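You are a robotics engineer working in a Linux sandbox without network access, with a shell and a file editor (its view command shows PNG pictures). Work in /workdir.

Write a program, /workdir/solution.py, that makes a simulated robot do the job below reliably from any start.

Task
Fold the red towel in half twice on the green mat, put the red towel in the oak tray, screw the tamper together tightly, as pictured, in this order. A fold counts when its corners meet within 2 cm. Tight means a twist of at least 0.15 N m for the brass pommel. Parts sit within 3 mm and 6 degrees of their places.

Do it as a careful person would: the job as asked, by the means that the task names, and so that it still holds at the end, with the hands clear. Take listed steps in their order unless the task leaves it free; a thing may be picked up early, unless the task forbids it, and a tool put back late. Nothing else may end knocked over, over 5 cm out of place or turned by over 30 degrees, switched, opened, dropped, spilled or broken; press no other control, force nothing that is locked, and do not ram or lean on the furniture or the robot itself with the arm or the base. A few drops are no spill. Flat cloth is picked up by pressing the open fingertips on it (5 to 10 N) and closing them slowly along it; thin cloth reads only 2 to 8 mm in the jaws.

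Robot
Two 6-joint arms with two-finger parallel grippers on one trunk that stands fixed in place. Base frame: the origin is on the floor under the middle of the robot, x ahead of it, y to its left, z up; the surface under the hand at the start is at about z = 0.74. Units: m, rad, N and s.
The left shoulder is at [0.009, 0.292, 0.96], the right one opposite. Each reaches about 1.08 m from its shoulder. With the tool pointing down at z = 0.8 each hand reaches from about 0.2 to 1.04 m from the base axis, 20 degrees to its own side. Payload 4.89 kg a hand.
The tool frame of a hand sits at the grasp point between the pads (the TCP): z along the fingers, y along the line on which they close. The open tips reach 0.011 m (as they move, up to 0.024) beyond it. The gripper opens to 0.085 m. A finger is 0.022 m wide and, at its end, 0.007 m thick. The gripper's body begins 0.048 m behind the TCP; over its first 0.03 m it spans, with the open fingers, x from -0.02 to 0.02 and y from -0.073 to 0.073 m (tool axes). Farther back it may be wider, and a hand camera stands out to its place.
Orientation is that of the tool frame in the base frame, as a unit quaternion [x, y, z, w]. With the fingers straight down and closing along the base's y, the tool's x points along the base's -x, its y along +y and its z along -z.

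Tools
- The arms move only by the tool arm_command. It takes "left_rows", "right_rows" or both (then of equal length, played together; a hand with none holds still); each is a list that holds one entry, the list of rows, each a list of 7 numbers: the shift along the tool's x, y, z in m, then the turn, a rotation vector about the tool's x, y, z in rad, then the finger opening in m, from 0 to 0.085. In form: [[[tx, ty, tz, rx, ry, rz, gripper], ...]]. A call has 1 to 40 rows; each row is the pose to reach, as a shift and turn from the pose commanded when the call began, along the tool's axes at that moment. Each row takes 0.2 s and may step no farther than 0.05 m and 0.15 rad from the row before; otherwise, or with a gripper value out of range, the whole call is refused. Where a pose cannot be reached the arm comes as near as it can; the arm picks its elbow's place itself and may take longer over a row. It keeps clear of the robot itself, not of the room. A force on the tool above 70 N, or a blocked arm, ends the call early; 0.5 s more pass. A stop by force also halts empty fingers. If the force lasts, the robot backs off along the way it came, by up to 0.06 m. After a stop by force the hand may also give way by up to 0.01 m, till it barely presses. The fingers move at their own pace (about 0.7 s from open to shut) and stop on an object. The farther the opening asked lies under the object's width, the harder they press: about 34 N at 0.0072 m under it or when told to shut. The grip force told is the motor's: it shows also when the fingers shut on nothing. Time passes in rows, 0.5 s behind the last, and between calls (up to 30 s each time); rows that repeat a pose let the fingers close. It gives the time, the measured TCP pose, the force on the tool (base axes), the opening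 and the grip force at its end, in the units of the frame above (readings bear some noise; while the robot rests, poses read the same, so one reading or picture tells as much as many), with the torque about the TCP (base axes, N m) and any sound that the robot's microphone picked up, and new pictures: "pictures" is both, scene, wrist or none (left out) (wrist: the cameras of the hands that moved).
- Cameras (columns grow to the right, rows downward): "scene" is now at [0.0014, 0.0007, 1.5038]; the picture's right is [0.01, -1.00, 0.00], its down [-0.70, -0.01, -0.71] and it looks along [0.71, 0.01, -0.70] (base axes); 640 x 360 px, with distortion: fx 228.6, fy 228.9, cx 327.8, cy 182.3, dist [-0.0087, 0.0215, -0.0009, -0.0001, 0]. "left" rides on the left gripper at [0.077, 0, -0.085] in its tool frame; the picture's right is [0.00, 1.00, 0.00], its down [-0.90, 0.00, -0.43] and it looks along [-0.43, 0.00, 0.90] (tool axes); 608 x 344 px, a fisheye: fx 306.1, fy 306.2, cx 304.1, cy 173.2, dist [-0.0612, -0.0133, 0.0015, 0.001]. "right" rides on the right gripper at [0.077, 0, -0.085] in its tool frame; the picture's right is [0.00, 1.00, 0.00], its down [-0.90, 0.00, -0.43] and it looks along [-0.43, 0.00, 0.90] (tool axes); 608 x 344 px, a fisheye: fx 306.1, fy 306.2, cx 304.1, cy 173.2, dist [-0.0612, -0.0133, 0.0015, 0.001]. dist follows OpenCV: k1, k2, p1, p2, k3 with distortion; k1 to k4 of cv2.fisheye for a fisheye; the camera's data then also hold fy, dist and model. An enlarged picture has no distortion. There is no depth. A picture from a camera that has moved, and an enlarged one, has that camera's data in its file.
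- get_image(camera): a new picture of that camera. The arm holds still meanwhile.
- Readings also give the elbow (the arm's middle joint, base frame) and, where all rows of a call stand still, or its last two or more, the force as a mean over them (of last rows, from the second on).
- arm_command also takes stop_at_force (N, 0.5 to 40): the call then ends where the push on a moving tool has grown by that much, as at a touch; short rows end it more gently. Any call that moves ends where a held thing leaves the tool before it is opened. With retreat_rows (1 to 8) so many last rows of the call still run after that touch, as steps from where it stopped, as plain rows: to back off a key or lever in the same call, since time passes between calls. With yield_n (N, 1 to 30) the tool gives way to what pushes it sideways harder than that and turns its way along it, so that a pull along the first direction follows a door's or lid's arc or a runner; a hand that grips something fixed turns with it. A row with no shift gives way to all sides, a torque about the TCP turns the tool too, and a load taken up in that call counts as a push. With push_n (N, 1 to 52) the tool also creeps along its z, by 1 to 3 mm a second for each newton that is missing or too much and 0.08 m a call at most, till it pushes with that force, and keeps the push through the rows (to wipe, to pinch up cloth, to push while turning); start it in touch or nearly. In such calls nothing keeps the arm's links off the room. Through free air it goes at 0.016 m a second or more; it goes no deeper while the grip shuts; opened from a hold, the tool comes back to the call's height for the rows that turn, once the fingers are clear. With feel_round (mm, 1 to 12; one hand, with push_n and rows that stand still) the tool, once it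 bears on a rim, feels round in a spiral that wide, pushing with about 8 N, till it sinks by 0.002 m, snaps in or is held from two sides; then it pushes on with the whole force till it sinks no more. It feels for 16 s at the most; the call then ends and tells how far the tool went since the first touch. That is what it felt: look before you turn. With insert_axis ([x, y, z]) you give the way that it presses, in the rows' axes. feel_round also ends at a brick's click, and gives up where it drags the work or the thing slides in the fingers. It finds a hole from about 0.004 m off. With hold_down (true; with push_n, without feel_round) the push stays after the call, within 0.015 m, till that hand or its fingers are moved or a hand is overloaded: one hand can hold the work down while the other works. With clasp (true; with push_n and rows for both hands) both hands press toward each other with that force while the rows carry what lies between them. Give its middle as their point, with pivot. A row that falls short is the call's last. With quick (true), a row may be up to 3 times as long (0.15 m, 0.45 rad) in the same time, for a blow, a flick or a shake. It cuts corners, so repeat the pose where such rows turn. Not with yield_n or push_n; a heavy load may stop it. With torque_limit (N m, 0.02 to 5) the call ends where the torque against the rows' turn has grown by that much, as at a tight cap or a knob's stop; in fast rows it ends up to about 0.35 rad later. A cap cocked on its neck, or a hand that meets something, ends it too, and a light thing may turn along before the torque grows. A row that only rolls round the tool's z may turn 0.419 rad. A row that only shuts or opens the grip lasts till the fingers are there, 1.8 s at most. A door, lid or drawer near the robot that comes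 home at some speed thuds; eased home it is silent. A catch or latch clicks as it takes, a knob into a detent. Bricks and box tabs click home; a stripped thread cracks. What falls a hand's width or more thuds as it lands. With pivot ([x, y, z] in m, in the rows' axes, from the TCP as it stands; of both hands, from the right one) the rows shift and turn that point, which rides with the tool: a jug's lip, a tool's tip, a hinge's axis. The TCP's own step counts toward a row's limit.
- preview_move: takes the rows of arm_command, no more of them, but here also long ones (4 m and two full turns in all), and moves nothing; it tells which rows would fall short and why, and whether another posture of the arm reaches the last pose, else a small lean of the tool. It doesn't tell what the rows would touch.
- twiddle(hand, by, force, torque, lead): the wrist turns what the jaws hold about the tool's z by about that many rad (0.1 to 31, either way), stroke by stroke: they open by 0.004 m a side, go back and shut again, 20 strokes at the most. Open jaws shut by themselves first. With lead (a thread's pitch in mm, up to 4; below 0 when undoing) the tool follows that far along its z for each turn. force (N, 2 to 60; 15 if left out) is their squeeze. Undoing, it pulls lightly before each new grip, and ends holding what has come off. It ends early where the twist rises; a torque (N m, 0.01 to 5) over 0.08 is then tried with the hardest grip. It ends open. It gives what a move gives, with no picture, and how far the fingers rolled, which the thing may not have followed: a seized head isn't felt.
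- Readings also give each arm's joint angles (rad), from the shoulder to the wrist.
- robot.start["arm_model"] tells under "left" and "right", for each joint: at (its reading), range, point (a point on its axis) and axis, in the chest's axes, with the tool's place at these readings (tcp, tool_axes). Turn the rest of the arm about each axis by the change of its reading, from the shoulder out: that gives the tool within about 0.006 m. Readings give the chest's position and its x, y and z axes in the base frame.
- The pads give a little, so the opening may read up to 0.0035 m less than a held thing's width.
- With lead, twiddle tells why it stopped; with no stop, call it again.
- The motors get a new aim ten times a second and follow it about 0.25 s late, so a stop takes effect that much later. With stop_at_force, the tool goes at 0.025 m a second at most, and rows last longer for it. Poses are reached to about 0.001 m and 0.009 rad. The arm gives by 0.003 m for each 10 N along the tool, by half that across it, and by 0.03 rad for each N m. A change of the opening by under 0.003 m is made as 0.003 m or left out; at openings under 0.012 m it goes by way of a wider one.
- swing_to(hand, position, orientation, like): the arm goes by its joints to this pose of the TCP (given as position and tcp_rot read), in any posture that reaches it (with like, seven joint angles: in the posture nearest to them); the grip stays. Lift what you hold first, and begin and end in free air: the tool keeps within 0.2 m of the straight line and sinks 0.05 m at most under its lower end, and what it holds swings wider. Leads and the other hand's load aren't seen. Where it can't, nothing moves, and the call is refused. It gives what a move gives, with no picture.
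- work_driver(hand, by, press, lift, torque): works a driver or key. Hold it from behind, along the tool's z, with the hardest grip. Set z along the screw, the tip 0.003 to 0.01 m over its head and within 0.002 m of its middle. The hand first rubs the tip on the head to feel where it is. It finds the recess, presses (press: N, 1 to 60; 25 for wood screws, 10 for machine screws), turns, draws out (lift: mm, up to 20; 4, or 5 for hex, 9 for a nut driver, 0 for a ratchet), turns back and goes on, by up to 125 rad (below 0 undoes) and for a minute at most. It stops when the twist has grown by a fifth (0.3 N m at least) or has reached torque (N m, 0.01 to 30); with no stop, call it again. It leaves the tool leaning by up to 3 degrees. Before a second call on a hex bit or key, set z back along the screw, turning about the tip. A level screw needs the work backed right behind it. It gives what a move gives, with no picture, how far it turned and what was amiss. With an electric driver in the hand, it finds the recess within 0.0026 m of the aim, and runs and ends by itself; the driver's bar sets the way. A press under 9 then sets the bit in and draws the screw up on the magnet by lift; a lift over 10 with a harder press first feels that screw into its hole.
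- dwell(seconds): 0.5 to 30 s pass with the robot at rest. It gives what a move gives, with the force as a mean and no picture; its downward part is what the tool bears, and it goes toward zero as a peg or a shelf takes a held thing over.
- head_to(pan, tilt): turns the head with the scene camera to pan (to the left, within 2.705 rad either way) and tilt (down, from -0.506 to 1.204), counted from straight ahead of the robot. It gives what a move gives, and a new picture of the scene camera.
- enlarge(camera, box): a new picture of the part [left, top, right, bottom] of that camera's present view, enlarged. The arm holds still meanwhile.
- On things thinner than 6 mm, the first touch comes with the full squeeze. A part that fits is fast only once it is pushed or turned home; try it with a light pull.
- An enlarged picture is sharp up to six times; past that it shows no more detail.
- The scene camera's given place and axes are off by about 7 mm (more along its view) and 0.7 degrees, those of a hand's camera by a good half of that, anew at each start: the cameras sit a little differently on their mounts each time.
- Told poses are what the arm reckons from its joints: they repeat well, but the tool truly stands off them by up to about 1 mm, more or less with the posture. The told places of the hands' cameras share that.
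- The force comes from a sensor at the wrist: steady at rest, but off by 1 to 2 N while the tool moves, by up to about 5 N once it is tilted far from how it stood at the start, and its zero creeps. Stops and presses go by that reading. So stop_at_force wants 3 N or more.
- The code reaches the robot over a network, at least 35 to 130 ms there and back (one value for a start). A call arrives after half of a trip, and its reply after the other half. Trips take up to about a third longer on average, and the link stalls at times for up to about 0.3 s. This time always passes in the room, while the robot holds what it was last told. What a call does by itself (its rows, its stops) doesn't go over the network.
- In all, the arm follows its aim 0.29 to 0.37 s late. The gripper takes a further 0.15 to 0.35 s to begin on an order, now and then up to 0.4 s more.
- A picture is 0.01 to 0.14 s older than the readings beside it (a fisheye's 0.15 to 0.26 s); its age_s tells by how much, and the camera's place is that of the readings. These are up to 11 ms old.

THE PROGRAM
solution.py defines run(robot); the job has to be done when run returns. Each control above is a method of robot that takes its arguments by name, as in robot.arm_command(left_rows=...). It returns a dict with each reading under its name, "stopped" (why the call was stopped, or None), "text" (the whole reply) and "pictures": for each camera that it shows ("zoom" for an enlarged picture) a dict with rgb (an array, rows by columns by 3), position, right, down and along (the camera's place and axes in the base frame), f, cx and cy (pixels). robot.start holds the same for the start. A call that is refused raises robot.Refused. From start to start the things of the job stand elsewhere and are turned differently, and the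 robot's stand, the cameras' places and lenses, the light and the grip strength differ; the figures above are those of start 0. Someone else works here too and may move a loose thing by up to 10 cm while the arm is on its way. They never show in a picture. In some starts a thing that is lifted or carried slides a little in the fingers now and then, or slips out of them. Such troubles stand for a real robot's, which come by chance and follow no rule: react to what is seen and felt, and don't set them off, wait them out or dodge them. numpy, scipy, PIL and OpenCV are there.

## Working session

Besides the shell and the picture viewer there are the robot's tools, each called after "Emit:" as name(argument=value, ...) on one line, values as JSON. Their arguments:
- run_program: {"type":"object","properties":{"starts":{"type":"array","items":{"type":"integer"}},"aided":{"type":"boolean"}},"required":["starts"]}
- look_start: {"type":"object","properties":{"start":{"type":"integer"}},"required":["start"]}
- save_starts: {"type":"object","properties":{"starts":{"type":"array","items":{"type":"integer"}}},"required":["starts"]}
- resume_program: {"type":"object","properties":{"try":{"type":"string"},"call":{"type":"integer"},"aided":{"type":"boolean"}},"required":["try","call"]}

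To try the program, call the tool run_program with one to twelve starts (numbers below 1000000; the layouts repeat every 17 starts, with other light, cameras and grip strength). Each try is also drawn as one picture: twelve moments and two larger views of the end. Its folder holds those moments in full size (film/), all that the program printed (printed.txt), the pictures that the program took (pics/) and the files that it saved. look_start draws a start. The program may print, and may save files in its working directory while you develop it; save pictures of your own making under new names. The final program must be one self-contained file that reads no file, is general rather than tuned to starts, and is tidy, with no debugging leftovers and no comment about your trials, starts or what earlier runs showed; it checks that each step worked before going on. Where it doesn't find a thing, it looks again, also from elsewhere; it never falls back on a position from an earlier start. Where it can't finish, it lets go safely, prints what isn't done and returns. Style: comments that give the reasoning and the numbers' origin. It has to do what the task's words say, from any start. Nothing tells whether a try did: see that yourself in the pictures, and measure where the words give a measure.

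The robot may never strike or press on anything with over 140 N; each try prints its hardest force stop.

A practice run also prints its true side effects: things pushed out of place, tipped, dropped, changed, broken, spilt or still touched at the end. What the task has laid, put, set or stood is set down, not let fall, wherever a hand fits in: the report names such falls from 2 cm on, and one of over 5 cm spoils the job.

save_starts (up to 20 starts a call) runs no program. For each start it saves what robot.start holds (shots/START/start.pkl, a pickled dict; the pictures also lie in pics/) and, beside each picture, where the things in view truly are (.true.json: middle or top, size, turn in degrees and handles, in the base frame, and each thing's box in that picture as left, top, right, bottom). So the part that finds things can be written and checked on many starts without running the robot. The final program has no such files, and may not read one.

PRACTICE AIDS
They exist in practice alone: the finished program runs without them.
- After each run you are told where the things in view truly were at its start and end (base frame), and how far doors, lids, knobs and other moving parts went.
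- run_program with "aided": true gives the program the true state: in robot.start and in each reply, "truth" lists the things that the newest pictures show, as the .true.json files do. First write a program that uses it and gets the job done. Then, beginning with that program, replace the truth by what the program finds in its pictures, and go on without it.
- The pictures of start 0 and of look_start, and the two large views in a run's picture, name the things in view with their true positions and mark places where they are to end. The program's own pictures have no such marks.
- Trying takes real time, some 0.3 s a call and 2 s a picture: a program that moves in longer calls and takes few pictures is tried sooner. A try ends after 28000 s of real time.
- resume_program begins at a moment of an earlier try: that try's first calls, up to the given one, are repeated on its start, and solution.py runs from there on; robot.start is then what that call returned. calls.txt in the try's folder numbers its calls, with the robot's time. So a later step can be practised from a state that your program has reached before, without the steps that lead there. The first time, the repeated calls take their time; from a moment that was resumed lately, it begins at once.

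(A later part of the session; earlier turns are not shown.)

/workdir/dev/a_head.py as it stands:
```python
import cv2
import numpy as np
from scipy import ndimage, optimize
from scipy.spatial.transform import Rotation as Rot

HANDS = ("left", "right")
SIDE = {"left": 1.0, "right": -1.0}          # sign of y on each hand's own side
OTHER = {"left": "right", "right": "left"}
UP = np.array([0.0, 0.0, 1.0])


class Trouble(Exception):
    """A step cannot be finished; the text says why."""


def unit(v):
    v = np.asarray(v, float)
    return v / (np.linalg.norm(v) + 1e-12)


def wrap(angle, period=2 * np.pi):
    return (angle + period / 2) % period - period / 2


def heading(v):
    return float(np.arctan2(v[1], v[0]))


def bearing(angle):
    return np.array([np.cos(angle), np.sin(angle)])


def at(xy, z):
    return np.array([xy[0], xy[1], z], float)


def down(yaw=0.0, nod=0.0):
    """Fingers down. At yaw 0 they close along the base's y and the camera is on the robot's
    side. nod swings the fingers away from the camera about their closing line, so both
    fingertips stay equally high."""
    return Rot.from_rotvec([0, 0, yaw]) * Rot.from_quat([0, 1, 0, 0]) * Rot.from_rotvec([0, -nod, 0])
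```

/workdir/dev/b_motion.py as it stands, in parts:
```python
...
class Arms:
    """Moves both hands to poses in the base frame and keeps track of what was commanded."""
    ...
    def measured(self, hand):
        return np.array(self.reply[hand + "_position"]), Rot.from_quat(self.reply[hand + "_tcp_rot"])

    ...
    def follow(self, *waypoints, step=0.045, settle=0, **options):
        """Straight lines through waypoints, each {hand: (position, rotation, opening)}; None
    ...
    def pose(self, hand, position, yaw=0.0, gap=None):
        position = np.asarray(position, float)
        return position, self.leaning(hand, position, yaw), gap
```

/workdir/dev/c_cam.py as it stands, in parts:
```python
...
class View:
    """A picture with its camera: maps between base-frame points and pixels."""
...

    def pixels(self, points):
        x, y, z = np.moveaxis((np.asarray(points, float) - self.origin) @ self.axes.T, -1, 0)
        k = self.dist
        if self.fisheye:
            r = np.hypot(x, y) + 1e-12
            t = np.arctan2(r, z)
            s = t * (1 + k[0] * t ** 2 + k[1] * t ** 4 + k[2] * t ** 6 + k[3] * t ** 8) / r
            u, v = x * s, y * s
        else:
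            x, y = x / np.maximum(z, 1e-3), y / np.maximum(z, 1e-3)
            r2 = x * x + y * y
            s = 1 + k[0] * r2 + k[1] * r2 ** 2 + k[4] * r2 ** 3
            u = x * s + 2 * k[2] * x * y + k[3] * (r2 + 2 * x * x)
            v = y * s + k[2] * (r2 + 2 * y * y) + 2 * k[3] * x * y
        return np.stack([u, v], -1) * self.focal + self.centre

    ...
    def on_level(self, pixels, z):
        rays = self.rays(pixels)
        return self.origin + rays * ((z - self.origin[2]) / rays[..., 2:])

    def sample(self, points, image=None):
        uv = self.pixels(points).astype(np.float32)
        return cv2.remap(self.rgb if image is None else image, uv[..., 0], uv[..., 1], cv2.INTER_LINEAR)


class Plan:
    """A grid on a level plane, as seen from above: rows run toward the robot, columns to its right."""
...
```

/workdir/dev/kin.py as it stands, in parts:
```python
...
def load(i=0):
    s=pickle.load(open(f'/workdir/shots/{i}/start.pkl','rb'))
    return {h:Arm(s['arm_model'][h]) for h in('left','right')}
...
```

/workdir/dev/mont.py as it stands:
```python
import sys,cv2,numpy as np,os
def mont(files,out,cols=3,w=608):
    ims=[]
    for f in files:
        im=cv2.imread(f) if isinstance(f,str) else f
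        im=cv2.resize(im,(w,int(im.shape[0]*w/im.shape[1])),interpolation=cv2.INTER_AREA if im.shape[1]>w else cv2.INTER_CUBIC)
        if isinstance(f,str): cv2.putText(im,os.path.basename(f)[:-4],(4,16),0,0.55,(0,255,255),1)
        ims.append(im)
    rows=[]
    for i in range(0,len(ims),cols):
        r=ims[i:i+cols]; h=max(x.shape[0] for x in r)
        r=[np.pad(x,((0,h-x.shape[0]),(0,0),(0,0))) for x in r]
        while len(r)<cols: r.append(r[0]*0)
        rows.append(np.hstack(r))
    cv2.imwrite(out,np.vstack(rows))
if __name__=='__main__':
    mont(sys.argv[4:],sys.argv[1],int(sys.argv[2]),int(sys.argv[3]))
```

View /workdir/start0/pics/000_scene.png

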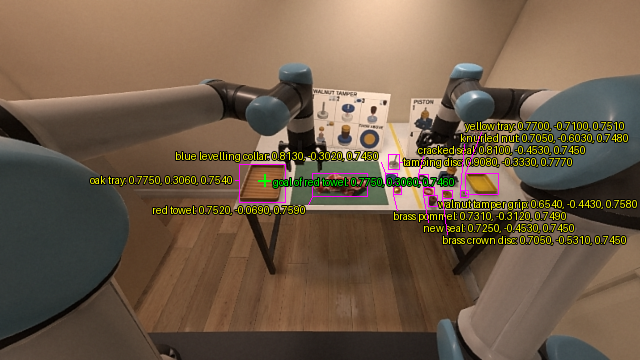

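```bash
cd /workdir; ls runs/006_start7 runs/005_start0; cat runs/006_start7/log.txt; cat dev/exp1.py; cat shots/0/pics/000_scene.true.json | head -c 5000
```

```text
runs/005_start0:
calls.txt
d001_pile.jpg
d002_hang.jpg
d003_tip1.jpg
d004_hang.jpg
d005_tip2.jpg
d006_taut.jpg
d007_diag.jpg
d008_taut.jpg
d009_flat.jpg
film
film.png
log.txt
pics
printed.txt
solution.py

runs/006_start7:
calls.txt
d001_diag.jpg
d002_hang.jpg
d003_flat.jpg
film
film.png
log.txt
pics
printed.txt
solution.py
keys ['stopped', 'text', 'clock', 'chest position', 'chest axes', 'head pan, tilt', 'truth', 'pictures', 'arm_model']
[73s/308] diag [[0.748, 0.07, 0.746], [0.631, -0.218, 0.747], [0.815, -0.07, 0.744], [0.641, 0.178, 0.743]] 0.59 0.769 | [0.716, 0.005, 1.012] 0.085 [0.645, -0.295, 0.892] 0.04  
left pinch [0.641, 0.178, 0.743] dir [0.287, -0.958] yaw 0.291 nod 0
right pinch [0.815, -0.07, 0.744] dir [-0.989, 0.148] yaw 1.422 nod 0
[80s/334] shut [[0.748, 0.07, 0.746], [0.639, -0.214, 0.742], [0.805, -0.069, 0.744], [0.641, 0.169, 0.744]] 0.59 0.77 | [0.644, 0.167, 0.768] 0.009 [0.806, -0.068, 0.767] 0.002  
  force [0.39, -2.41, 5.81] [-3.07, -0.19, 5.97]
[81s/340] up [[0.748, 0.07, 0.746], [0.64, -0.213, 0.742], [0.807, -0.069, 0.761], [0.642, 0.168, 0.765]] 0.6 0.774 | [0.642, 0.168, 0.784] 0.002 [0.807, -0.069, 0.785] 0.001  
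   dist tip-corner [0.145, 0.382, 0.289, 0.005]
   dist tip-corner [0.152, 0.221, 0.0, 0.289]
[84s/352] lifted [[0.749, 0.197, 0.818], [0.728, -0.14, 0.802], [0.775, -0.134, 1.022], [0.776, 0.148, 1.028]] 0.22 1.037 | [0.776, 0.147, 1.046] 0.002 [0.776, -0.134, 1.046] 0.001  
[86s/363] taut [[0.769, 0.193, 0.813], [0.76, -0.148, 0.798], [0.774, -0.153, 1.022], [0.776, 0.166, 1.028]] 0.15 1.038 | [0.776, 0.166, 1.046] 0.002 [0.775, -0.153, 1.046] 0.0 STOP 
[88s/371] far [[0.863, 0.19, 0.795], [0.851, -0.15, 0.783], [0.879, -0.151, 1.007], [0.879, 0.164, 1.012]] 0.21 1.022 | [0.878, 0.164, 1.03] 0.002 [0.878, -0.152, 1.031] 0.0  
[91s/388] laid [[0.72, 0.193, 0.751], [0.783, -0.143, 0.752], [0.615, -0.152, 0.753], [0.615, 0.159, 0.756]] 0.75 0.768 | [0.614, 0.159, 0.775] 0.002 [0.615, -0.152, 0.777] 0.0  
[97s/409] flat [[0.72, 0.193, 0.751], [0.783, -0.143, 0.752], [0.621, -0.163, 0.753], [0.624, 0.174, 0.751]] 0.75 0.768 | [0.716, 0.006, 1.013] 0.085 [0.646, -0.295, 0.892] 0.04  
sides [0.098, 0.342, 0.163, 0.337]
def run(robot):
    a=Arms(robot); st=robot.start
    C=TW(a,'start'); M=np.array(TRUE(st,'green mat')['top']); mx,my,Z=M
    plan=Plan(M,np.array([0.2,0.27]),Z+0.002)
    def look(h,tag,park=False):
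        w={h:a.pose(h,[mx-0.06,my+SIDE[h]*(-0.0 if park else 0.08),Z+0.25],0,0.085)}
        if park: w[OTHER[h]]=a.pose(OTHER[h],[mx-0.1,my-SIDE[h]*0.3,Z+0.22],0,0.085)
        r=a.follow(w,settle=1,pictures='wrist' if not park else 'none')
        if park: r=robot.get_image(camera=h)
        v=View(r['pictures'][h]); o=v.sample(plan.points); SAVE(tag,o)
        o=o.astype(int); red=(o[...,0]>1.6*o[...,1])&(o[...,2]>0.6*o[...,1])&(o[...,0]>40)
        m=(o[...,0]>o[...,1]+3)&(ndimage.distance_transform_edt(~red)<8)
        return plan.xy[m]
    def inward(P,c):
        q=P[np.linalg.norm(P-c[:2],axis=1)<0.03]
        return unit(q.mean(0)-c[:2]) if len(q)>20 else unit(P.mean(0)-c[:2])
    def pinch(h,c,d,inset=0.008,gap=0.035):
        g=c[:2]+d*inset
        best=None
        for dy in np.arange(-1.5,1.6,0.15):
            yaw=wrap(heading(d)-np.pi/2+dy,np.pi)
            for nod in (0,.1,.2,.3,.4,.5,.6):
                cost=abs(dy)+2*nod
                if best and cost>=best[0]: break
                R=down(yaw,nod)
                if a.model[h].reaches(at(g,Z)-R.apply([0,0,0.024]),R) and a.model[h].reaches(at(g,Z+0.05)-R.apply([0,0,0.024]),R,0.15): best=(cost,R,yaw,nod); break
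        _,R,yaw,nod=best
        p=at(g,Z+0.011*np.sin(nod))-R.apply([0,0,0.024])
        LOG(h,'pinch',c,'dir',d,'yaw',yaw,'nod',nod)
        a.follow({h:(p+0.05*UP,R,gap)},{h:(p+0.006*UP,R,gap)},settle=1,pictures='wrist')
        a.go(h,p-0.008*UP,stop_at_force=4); TW(a,'touch')
        p=a.pos[h]
        a.play({h:[(p,R,w) for w in (gap,gap*.7,gap*.4,0,0)]},push_n=6); TW(a,'shut')
        a.go(h,p+0.03*UP,R,0,settle=1,pictures='wrist'); C=TW(a,'up')
        tip=a.pos[h]+R.apply([0,0,0.024])
        LOG('   dist tip-corner',np.linalg.norm(C-tip,axis=1))
        return yaw
    def scene(tag):
        r=robot.enlarge(camera='scene',box=[230,30,430,230]); SAVE(tag,r['pictures']['zoom']['rgb'])
    def hang_lay(h,yaw,H):
        s=SIDE[h]; x=mx-0.03
        a.follow({h:a.pose(h,a.pos[h]*[.5,.5,1]+[x/2,my/2,0.15],yaw)},{h:a.pose(h,[x,my-s*0.08,Z+H],0)},step=0.04,settle=3); C=TW(a,'hang')
        scene('hang')
        low=C[:,2].argmin(); ln=Z+H-C[low,2]
        LOG('low',low,'len',ln)
        a.follow({h:a.pose(h,[x,my-s*0.08,Z+ln+0.005],0)},{h:a.pose(h,[x,my+s*0.21,Z+max(ln-0.24,0.05)],0)},step=0.03); TW(a,'laid')
        return low
    P=look('left','pile',True)
    c=P[P[:,1].argmax()]
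    yaw=pinch('left',c,inward(P,c),0.015)
    A=hang_lay('left',yaw,0.43)
    P=look('right','tip1'); C=TW(a,'look')
    yr=pinch('right',C[A],inward(P,C[A]))
    a.go('left',gap=0.05,settle=2); a.go('left',*a.pose('left',[mx-0.1,my+0.33,Z+0.25],0,0.085)); TW(a,'let go')
    B=hang_lay('right',yr,0.46)
    P=look('left','tip2'); C=TW(a,'look')
    yl=pinch('left',C[B],inward(P,C[B]))
    def both(x,half,z,yaw=0,**kw): return {h:a.pose(h,[x,my+SIDE[h]*half,z],SIDE[h]*yaw) for h in HANDS}
    def stretch(x,half,z,far):
        a.follow(both(x,half,z),step=0.035,settle=1); TW(a,'lifted')
        a.follow({h:([x,my+SIDE[h]*far,z],None,None) for h in HANDS},step=0.005,stop_at_force=3); TW(a,'taut')
        tips={h:a.pos[h]+a.rot[h].apply([0,0,0.024]) for h in HANDS}
        LOG('span',np.linalg.norm(tips['left']-tips['right']),a.force('left'),a.force('right'))
        scene('taut')
        return (a.pos['left'][1]-a.pos['right'][1])/2-0.004
    half=stretch(mx+0.05,0.16,Z+0.28,0.25)
    a.follow(both(mx+0.10,half,Z+0.24),both(mx-0.11,half,Z+0.04),step=0.025); TW(a,'laid diag')
    a.go('left',gap=0.04,settle=2); a.go('left',a.pos['left']+0.06*UP)
    P=look('left','diag'); C=TW(a,'look')
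    k=max([(A+1)%4,(A+3)%4],key=lambda i:np.linalg.norm(C[i]-C[A]))
    yl=pinch('left',C[k],inward(P,C[k]))
    half=stretch(mx+0.05,0.12,Z+0.30,0.21)
    a.follow(both(mx+0.13,half,Z+0.27),both(mx-0.11,half,Z+0.035),step=0.025); TW(a,'laid flat')
    a.follow({h:(None,None,0.03) for h in HANDS},settle=2); a.follow({h:(a.pos[h]+0.06*UP,None,None) for h in HANDS})
    P=look('left','flat',True); C=TW(a,'end')
    LOG('sides',np.linalg.norm(C-np.roll(C,1,0),axis=1))
{"time_s": 0.0, "things": [{"name": "red towel", "centre": [0.752, -0.069, 0.759], "corners": [[0.753, 0.078, 0.752], [0.709, 0.045, 0.743], [0.736, -0.168, 0.756], [0.823, -0.126, 0.743]], "top_z": 0.799, "own_corners": [[0.696, -0.089, 0.743], [0.788, -0.161, 0.748], [0.823, -0.126, 0.743], [0.709, 0.045, 0.743]], "lies_open": 0.23, "box": [312, 173, 367, 196]}, {"name": "green mat", "top": [0.795, -0.045, 0.742], "size": [0.424, 0.294], "yaw": -90.0}, {"name": "towel tray", "top": [0.775, 0.306, 0.746], "size": [0.16, 0.216], "yaw": -90.0}, {"name": "tamping disc", "centre": [0.908, -0.333, 0.777], "size": [0.049, 0.049, 0.074], "yaw": -94.0, "tilt": 0, "foot_top_z": [0.74, 0.814], "box": [388, 154, 399, 169]}, {"name": "blue levelling collar", "centre": [0.813, -0.302, 0.745], "size": [0.058, 0.055, 0.01], "yaw": 6.0, "tilt": 0, "foot_top_z": [0.74, 0.75], "box": [385, 173, 397, 183]}, {"name": "walnut tamper grip", "centre": [0.654, -0.443, 0.758], "size": [0.034, 0.032, 0.036], "yaw": -44.0, "tilt": 0, "foot_top_z": [0.74, 0.776], "box": [428, 195, 437, 206]}, {"name": "brass pommel", "centre": [0.731, -0.312, 0.749], "size": [0.034, 0.033, 0.018], "yaw": -172.0, "tilt": 0, "foot_top_z": [0.74, 0.758], "box": [393, 186, 401, 194]}, {"name": "new seal", "centre": [0.725, -0.453, 0.745], "size": [0.044, 0.044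, 0.01], "yaw": -90.0, "tilt": 0, "foot_top_z": [0.74, 0.75], "box": [423, 187, 434, 195]}, {"name": "cracked seal", "centre": [0.81, -0.453, 0.745], "size": [0.044, 0.044, 0.01], "yaw": -90.0, "tilt": 0, "foot_top_z": [0.74, 0.75], "box": [418, 174, 428, 182]}, {"name": "brass crown disc", "centre": [0.705, -0.531, 0.745], "size": [0.041, 0.039, 0.01], "yaw": -90.0, "tilt": 0, "foot_top_z": [0.74, 0.75], "box": [442, 190, 452, 198]}, {"name": "knurled nut", "centre": [0.705, -0.603, 0.748], "size": [0.03, 0.029, 0.016], "yaw": -90.0, "tilt": 0, "foot_top_z": [0.74, 0.756], "box": [460, 190, 468, 197]}, {"name": "yellow tray", "centre": [0.77, -0.71, 0.751], "size": [0.095, 0.12, 0.022], "yaw": -90.0, "tilt": 0, "foot_top_z": [0.74, 0.762], "box": [465, 173, 498, 194]}, {"name": "oak tray", "centre": [0.775, 0.306, 0.754], "size": [0.172, 0.228, 0.028], "yaw": -90.0, "tilt": 0, "foot_top_z": [0.74, 0.768], "box": [239, 164, 285, 202]}]}
```

```bash
cd /workdir; python3 dev/mont.py m.png 3 540 runs/006_start7/d00*.jpg runs/005_start0/d00[1-9]*.jpg
```

```text
(no output)
```

View /workdir/m.png

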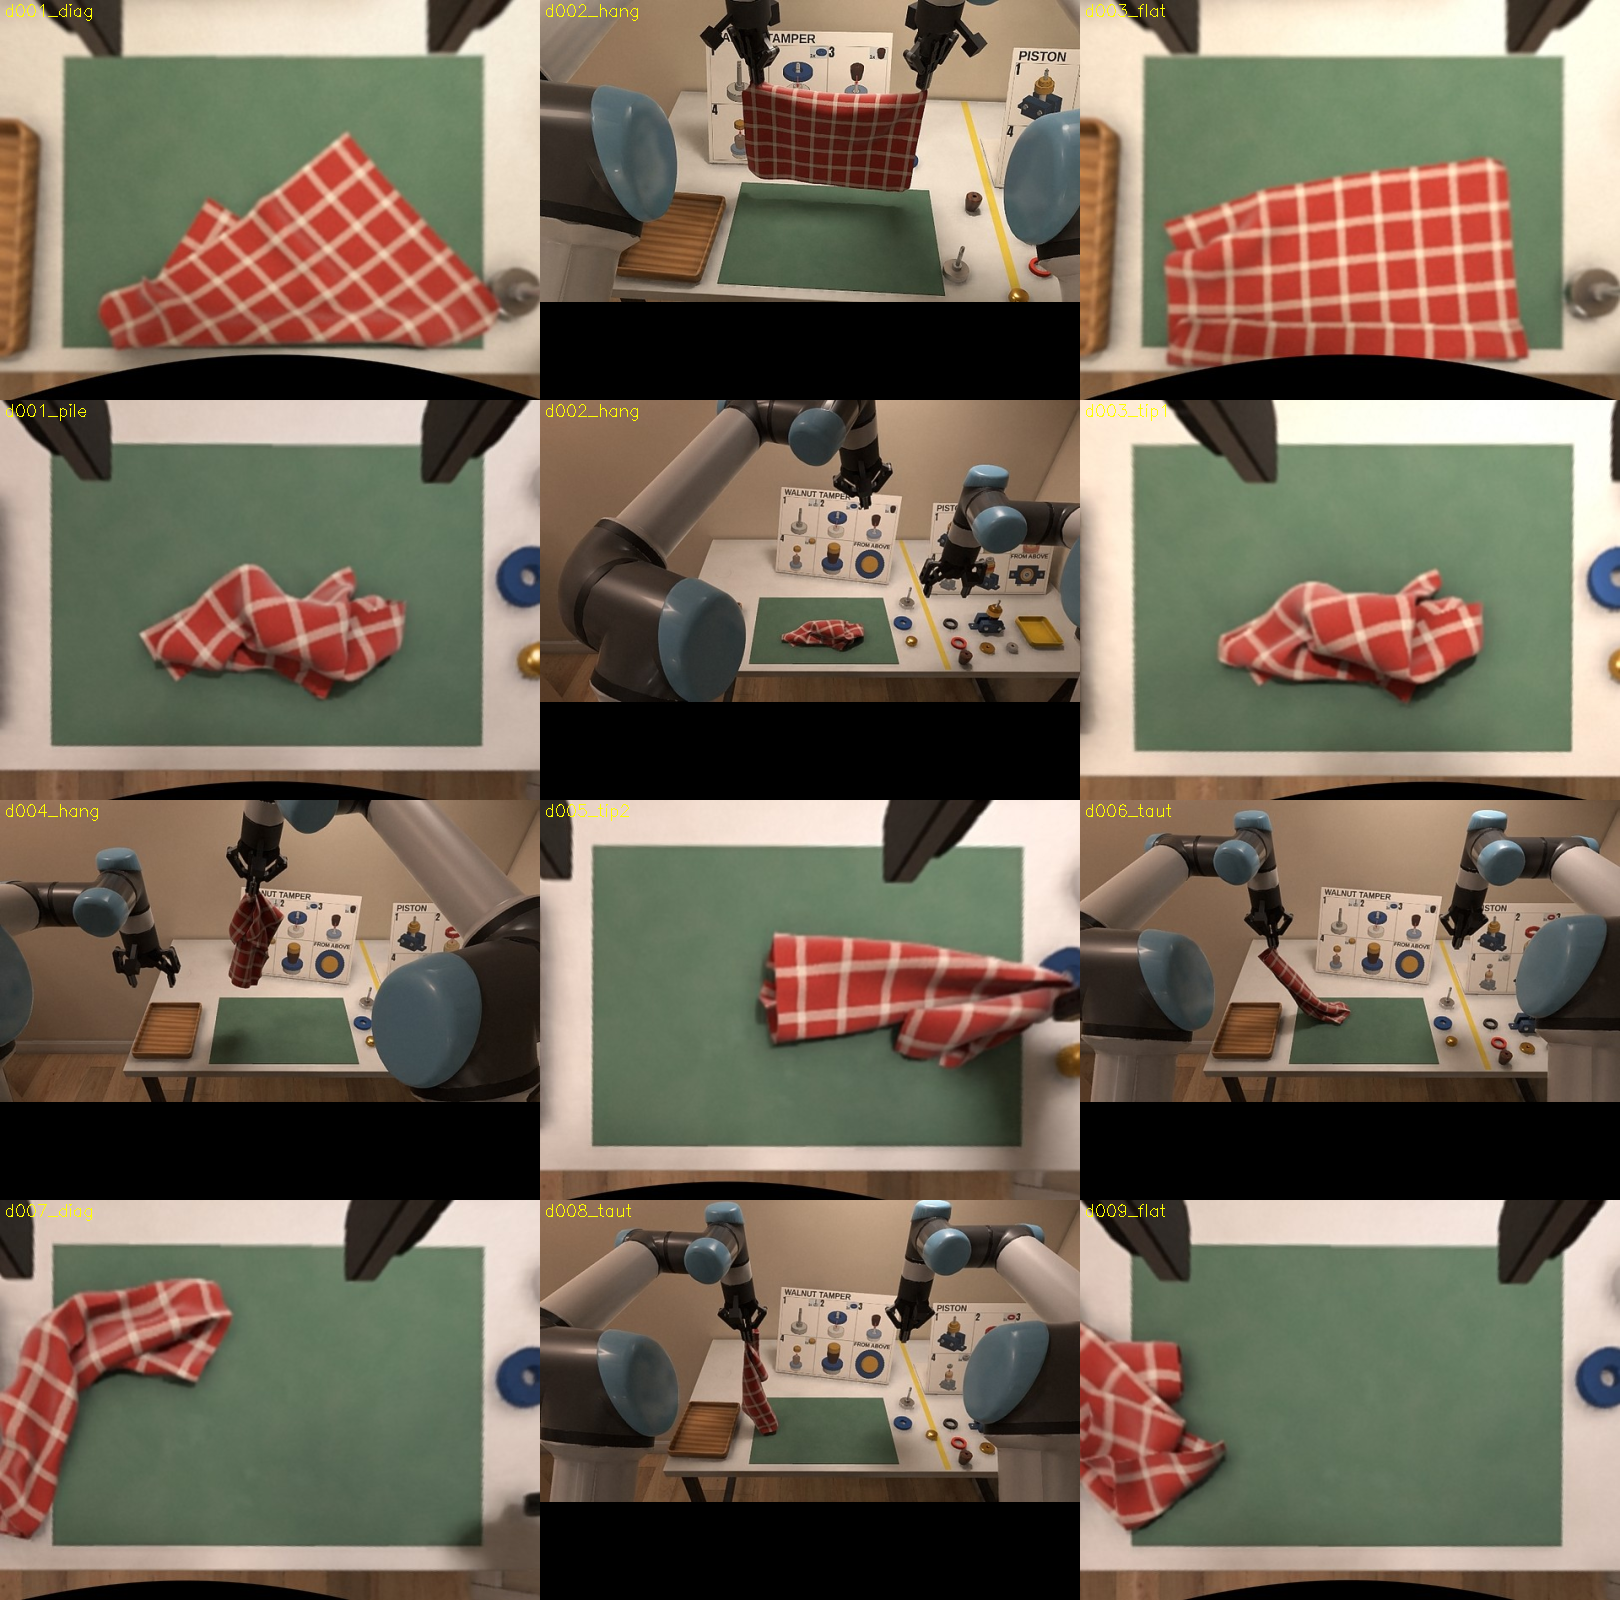

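```bash
cd /workdir; cat > dev/d_cell.py <<'EOF'


# ---------------------------------------------------------------------------- the work place

TABLE = 0.74            # height of the table, from the task
MAT = TABLE + 0.002     # the mat is a thin sheet on it


def chroma(rgb, blur=0.7):
    """ln(R/G) and ln(B/G): they depend little on shade, and a colour cast only shifts them."""
    logs = np.log(cv2.GaussianBlur(rgb.astype(np.float32), (0, 0), blur) + 3)
    return logs[..., 0] - logs[..., 1], logs[..., 2] - logs[..., 1]


def is_green(rgb):
    """The mat's green exceeds its red and blue by 14 % or more; white things stay under 5 %."""
    return np.maximum(*chroma(rgb, 1.0)) < -0.07


def disk(radius):
    return cv2.getStructuringElement(cv2.MORPH_ELLIPSE, (2 * radius + 1,) * 2)


def morph(mask, operation, radius):
    return cv2.morphologyEx(mask.astype(np.uint8), operation, disk(radius)) > 0


def largest(mask):
    labels, count = ndimage.label(mask)
    return labels == 1 + np.bincount(labels.ravel())[1:].argmax() if count else mask


class Rectangle:
    """A level rectangle; `half` holds its half sides along `yaw` (within 45 degrees of x) and across."""

    def __init__(self, centre, half, yaw):
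        self.centre, self.half, self.yaw = np.array(centre, float), np.array(half, float), yaw
        self.axes = np.array([bearing(yaw), bearing(yaw + np.pi / 2)])

    @classmethod
    def around(cls, points):
        centre, size, degrees = cv2.minAreaRect(np.asarray(points, np.float32) * 1000)
        yaw = wrap(np.radians(degrees), np.pi / 2)
        swapped = round((np.radians(degrees) - yaw) / (np.pi / 2)) % 2
        return cls(np.array(centre) / 1000, np.array(size[::-1] if swapped else size) / 2000, yaw)

    def point(self, along, across):
        return self.centre + np.stack(np.broadcast_arrays(along, across), -1) @ self.axes

    def local(self, xy):
        return (np.asarray(xy)[..., :2] - self.centre) @ self.axes.T

    def depth(self, xy):
        """How far inside the rim these points are."""
        return (self.half - np.abs(self.local(xy))).min(-1)


class Cell:
    """The robot at its table: knows the mat, and where the hand cameras truly sit."""

    def __init__(self, robot):
        self.robot, self.arms = robot, Arms(robot)
        self.mount = {h: np.zeros(6) for h in HANDS}
        self.mat = self.front = None

    def view(self, hand, picture=None):
        picture = picture or self.robot.get_image(camera=hand)["pictures"][hand]
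        return View(picture).remounted(self.arms.measured(hand)[1], self.mount[hand])

    def spot_mat(self):
        """Roughly, with the head; if need be with the hands drawn aside and the head turned."""
        plan = Plan([0.8, 0.0], np.array([0.5, 0.8]), MAT, 0.004)
        picture = self.robot.start["pictures"]["scene"]
        for pan in (0.0, 0.4, -0.4, None):
            green = largest(morph(is_green(View(picture).sample(plan.points)), cv2.MORPH_OPEN, 2))
            if green.sum() * plan.res ** 2 > 0.04:      # at least half a towel's area
                return Rectangle.around(plan.xy[green])
            if pan is None:
                raise Trouble("the green mat is not to be seen")
            self.arms.follow({h: self.arms.pose(h, [0.5, SIDE[h] * 0.45, TABLE + 0.3]) for h in HANDS})
            picture = self.robot.head_to(pan=pan, tilt=0.78)["pictures"]["scene"]

    def survey(self):
        """The hand cameras are some 4 mm and 0.4 degrees off their told mounts. The mat's rim
        must come out the same from every pose, which gives both the mounts and the mat."""
        arms, mat, shots = self.arms, self.spot_mat(), []
        for along, across, height, yaw in ((0.03, 0.17, 0.25, 3.0), (-0.04, 0.15, 0.22, 1.5), (-0.05, 0.17, 0.30, 0)):
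            reply = arms.follow({h: arms.pose(h, at(mat.point(along, SIDE[h] * across), MAT + height),
                                              -SIDE[h] * yaw, 0.085) for h in HANDS}, settle=2, pictures="wrist")
            shots += [(h, View(reply["pictures"][h]), arms.measured(h)[1]) for h in HANDS]
        self.mat, self.mount = fit_mat_and_mounts(mat, shots)
        self.front = table_front(self.mat, [view.remounted(tool, self.mount[h]) for h, view, tool in shots[-2:]])
        LOG('mat', self.mat.centre, self.mat.half * 2, self.mat.yaw, 'front', self.front, 'true', TRUE(self.robot.start, 'green mat'))
        LOG('mount', *[self.mount[h] * 1000 for h in HANDS])


def rim_pixels(view, mat, reach):
    """Pixels on the mat's rim, sought within `reach` of where `mat` has it, with the rim's side."""
    steps, found = np.arange(-reach, reach, 0.0005), []
    for axis in (0, 1):
        for sign in (-1, 1):
            normal = sign * mat.axes[axis]
            starts = mat.centre + normal * mat.half[axis] + np.outer(
                np.linspace(-0.93, 0.93, 40) * mat.half[1 - axis], mat.axes[1 - axis])
            points = np.concatenate([starts[:, None] + steps[:, None] * normal,
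                                     np.full((40, len(steps), 1), MAT)], -1)
            for line, rgb in zip(points, view.sample(points)):
                green = is_green(rgb[None])[0]
                rise = ndimage.gaussian_filter1d(rgb[:, 0].astype(float), 2, order=1)
                k = 12 + rise[12:-12].argmax()
                # Green inside and a far brighter, neutral table outside: not the towel or a finger.
                if green[k - 12:k - 8].all() and rgb[k + 10].min() > 1.25 * rgb[k - 10].max():
                    weight = np.maximum(rise[k - 6:k + 7] - 0.3 * rise[k], 0) + 1e-9
                    found.append(np.r_[view.pixels(np.average(line[k - 6:k + 7], 0, weight)), axis, sign])
    return np.array(found).reshape(-1, 4)


def fit_mat_and_mounts(mat, shots):
    spread = np.tile([0.004] * 3 + [0.007] * 3, 2)
    x = np.r_[np.zeros(12), mat.centre, mat.half, mat.yaw]

    def unpack(x):
        return Rectangle(x[12:14], x[14:16], x[16]), dict(zip(HANDS, x[:12].reshape(2, 6)))

    def misfit(x, rims):
        mat, mount = unpack(x)
        errors = [x[:12] / spread]
        for (hand, view, tool), rim in zip(shots, rims):
            if len(rim):
                local = mat.local(view.remounted(tool, mount[hand]).on_level(rim[:, :2], MAT))
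                axis = rim[:, 2].astype(int)
                errors.append((local[np.arange(len(rim)), axis] * rim[:, 3] - mat.half[axis]) / 0.001)
        return np.concatenate(errors)

    for reach in (0.05, 0.012):
        mat, mount = unpack(x)
        rims = [rim_pixels(view.remounted(tool, mount[hand]), mat, reach) for hand, view, tool in shots]
        if sum(map(len, rims)) < 100:
            raise Trouble("the hand cameras do not show the mat's rim")
        x = optimize.least_squares(misfit, x, args=(rims,), loss="soft_l1", x_scale=0.001).x
    LOG('rim', [len(r) for r in rims], np.percentile(np.abs(misfit(x, rims)[12:]), [50, 90, 99]))
    return unpack(x)


def table_front(mat, views):
    """The table's front edge, in the mat's `along`: where the white before the mat ends."""
    along = -mat.half[0] - np.arange(0.008, 0.15, 0.001)
    xy = mat.point(along[:, None], np.linspace(-1.2, 1.2, 25) * mat.half[1])
    points = np.concatenate([xy, np.full(xy.shape[:2] + (1,), TABLE)], -1)
    white = np.max([view.sample(points).min(-1) for view in views], 0)
    return along[np.percentile(np.argmax(white < 0.6 * np.median(white[0]), 0), 75).astype(int)]
EOF
python3 - <<'EOF'
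import re
p='/workdir/dev/c_cam.py'
s=open(p).read()
s=s.replace('''    def pixels(self, points):''','''    def remounted(self, tool, error):
        """The same picture from a camera shifted and turned by `error`, given in the tool's axes."""
        view = copy.copy(self)
        view.origin = self.origin + tool.apply(error[:3])
        view.axes = Rot.from_rotvec(tool.apply(error[3:])).apply(self.axes)
        return view

    def pixels(self, points):''')
open(p,'w').write(s)
p='/workdir/dev/a_head.py'
s=open(p).read()
s=s.replace('import cv2\n','import copy\nimport itertools\n\nimport cv2\n')
open(p,'w').write(s)
EOF
cat > dev/tools.py <<'EOF'
import json,glob,sys,re,pickle,os
def LOG(*a): print(*[np.round(x,4).tolist() if isinstance(x,(np.ndarray,float,np.floating)) else x for x in a])
def SAVE(*a): pass
def TW(*a): pass
def TRUE(*a): pass
exec(''.join(open(f).read() for f in sorted(glob.glob('/workdir/dev/[a-y]_*.py'))))
sys.path.insert(0,'/workdir/dev')
from mont import mont
def loadpic(f):
    d=json.load(open(f[:-3]+'json')); d['rgb']=cv2.imread(f)[...,::-1].copy(); return d
EOF
cat dev/mont.py; python3 - <<'EOF'
exec(open('/workdir/dev/tools.py').read())
for s in range(17):
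    st=pickle.load(open(f'/workdir/shots/{s}/start.pkl','rb'))
    class R: start=st
    c=Cell(R()); m=c.spot_mat()
    t=[x for x in json.load(open(f'/workdir/shots/{s}/pics/000_scene.true.json'))['things'] if x['name']=='green mat'][0]
    print(s,np.round(m.centre-t['top'][:2],3),np.round(m.half*2,3),round(m.yaw,3), st['left_position'],st['right_position'])
EOF
```

```text
import sys,cv2,numpy as np,os
def mont(files,out,cols=3,w=608):
    ims=[]
    for f in files:
        im=cv2.imread(f) if isinstance(f,str) else f
        im=cv2.resize(im,(w,int(im.shape[0]*w/im.shape[1])),interpolation=cv2.INTER_AREA if im.shape[1]>w else cv2.INTER_CUBIC)
        if isinstance(f,str): cv2.putText(im,os.path.basename(f)[:-4],(4,16),0,0.55,(0,255,255),1)
        ims.append(im)
    rows=[]
    for i in range(0,len(ims),cols):
        r=ims[i:i+cols]; h=max(x.shape[0] for x in r)
        r=[np.pad(x,((0,h-x.shape[0]),(0,0),(0,0))) for x in r]
        while len(r)<cols: r.append(r[0]*0)
        rows.append(np.hstack(r))
    cv2.imwrite(out,np.vstack(rows))
if __name__=='__main__':
    mont(sys.argv[4:],sys.argv[1],int(sys.argv[2]),int(sys.argv[3]))
0 [-0.007  0.003] [0.288 0.412] 0.0 [0.5551, 0.079, 1.0319] [0.6803, -0.3837, 0.9924]
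1 [0.001 0.001] [0.3   0.428] 0.0 [0.5503, 0.1069, 1.0014] [0.5124, -0.348, 1.0219]
2 [ 0.009 -0.007] [0.292 0.42 ] 0.0 [0.701, 0.2557, 1.0054] [0.6224, -0.2932, 0.9877]
3 [ 0.021 -0.005] [0.3   0.424] 0.0 [0.5579, 0.055, 1.0576] [0.5929, -0.5027, 1.0782]
4 [-0.019  0.005] [0.296 0.416] 0.0 [0.5521, 0.093, 1.0792] [0.5337, -0.3918, 1.057]
5 [0.009 0.001] [0.304 0.428] 0.01 [0.6913, 0.2207, 1.0198] [0.5607, -0.3597, 1.0902]
6 [0.003 0.007] [0.288 0.416] 0.0 [0.5392, 0.1544, 0.9974] [0.5719, -0.4102, 1.0885]
7 [0.005 0.005] [0.292 0.42 ] 0.0 [0.5463, 0.1248, 1.0392] [0.6774, -0.3561, 1.0567]
8 [-0.009 -0.009] [0.296 0.424] 0.0 [0.5368, 0.162, 1.0202] [0.5757, -0.3686, 1.0715]
9 [-0.003 -0.017] [0.292 0.416] 0.0 [0.6768, 0.1905, 0.9889] [0.6271, -0.3793, 0.9996]
10 [-0.009  0.001] [0.28  0.412] 0.0 [0.6072, 0.1434, 1.024] [0.5585, -0.3734, 1.0789]
11 [-0.004 -0.009] [0.292 0.419] -0.014 [0.6697, 0.1876, 1.0075] [0.6396, -0.3268, 0.9848]
12 [-0.001 -0.009] [0.288 0.42 ] 0.0 [0.5446, 0.1333, 1.0326] [0.5176, -0.3561, 1.0611]
13 [-0.011 -0.005] [0.284 0.416] 0.0 [0.6587, 0.1529, 1.0018] [0.5533, -0.4857, 1.0179]
14 [ 0.023 -0.013] [0.304 0.424] 0.0 [0.5397, 0.1513, 1.0329] [0.5365, -0.3127, 0.9841]
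15 [ 0.013 -0.015] [0.3   0.428] 0.0 [0.5365, 0.164, 1.0624] [0.5459, -0.3543, 1.0411]
16 [ 0.021 -0.017] [0.296 0.427] 0.012 [0.5496, 0.1099, 1.012] [0.5564, -0.4228, 1.0176]
```

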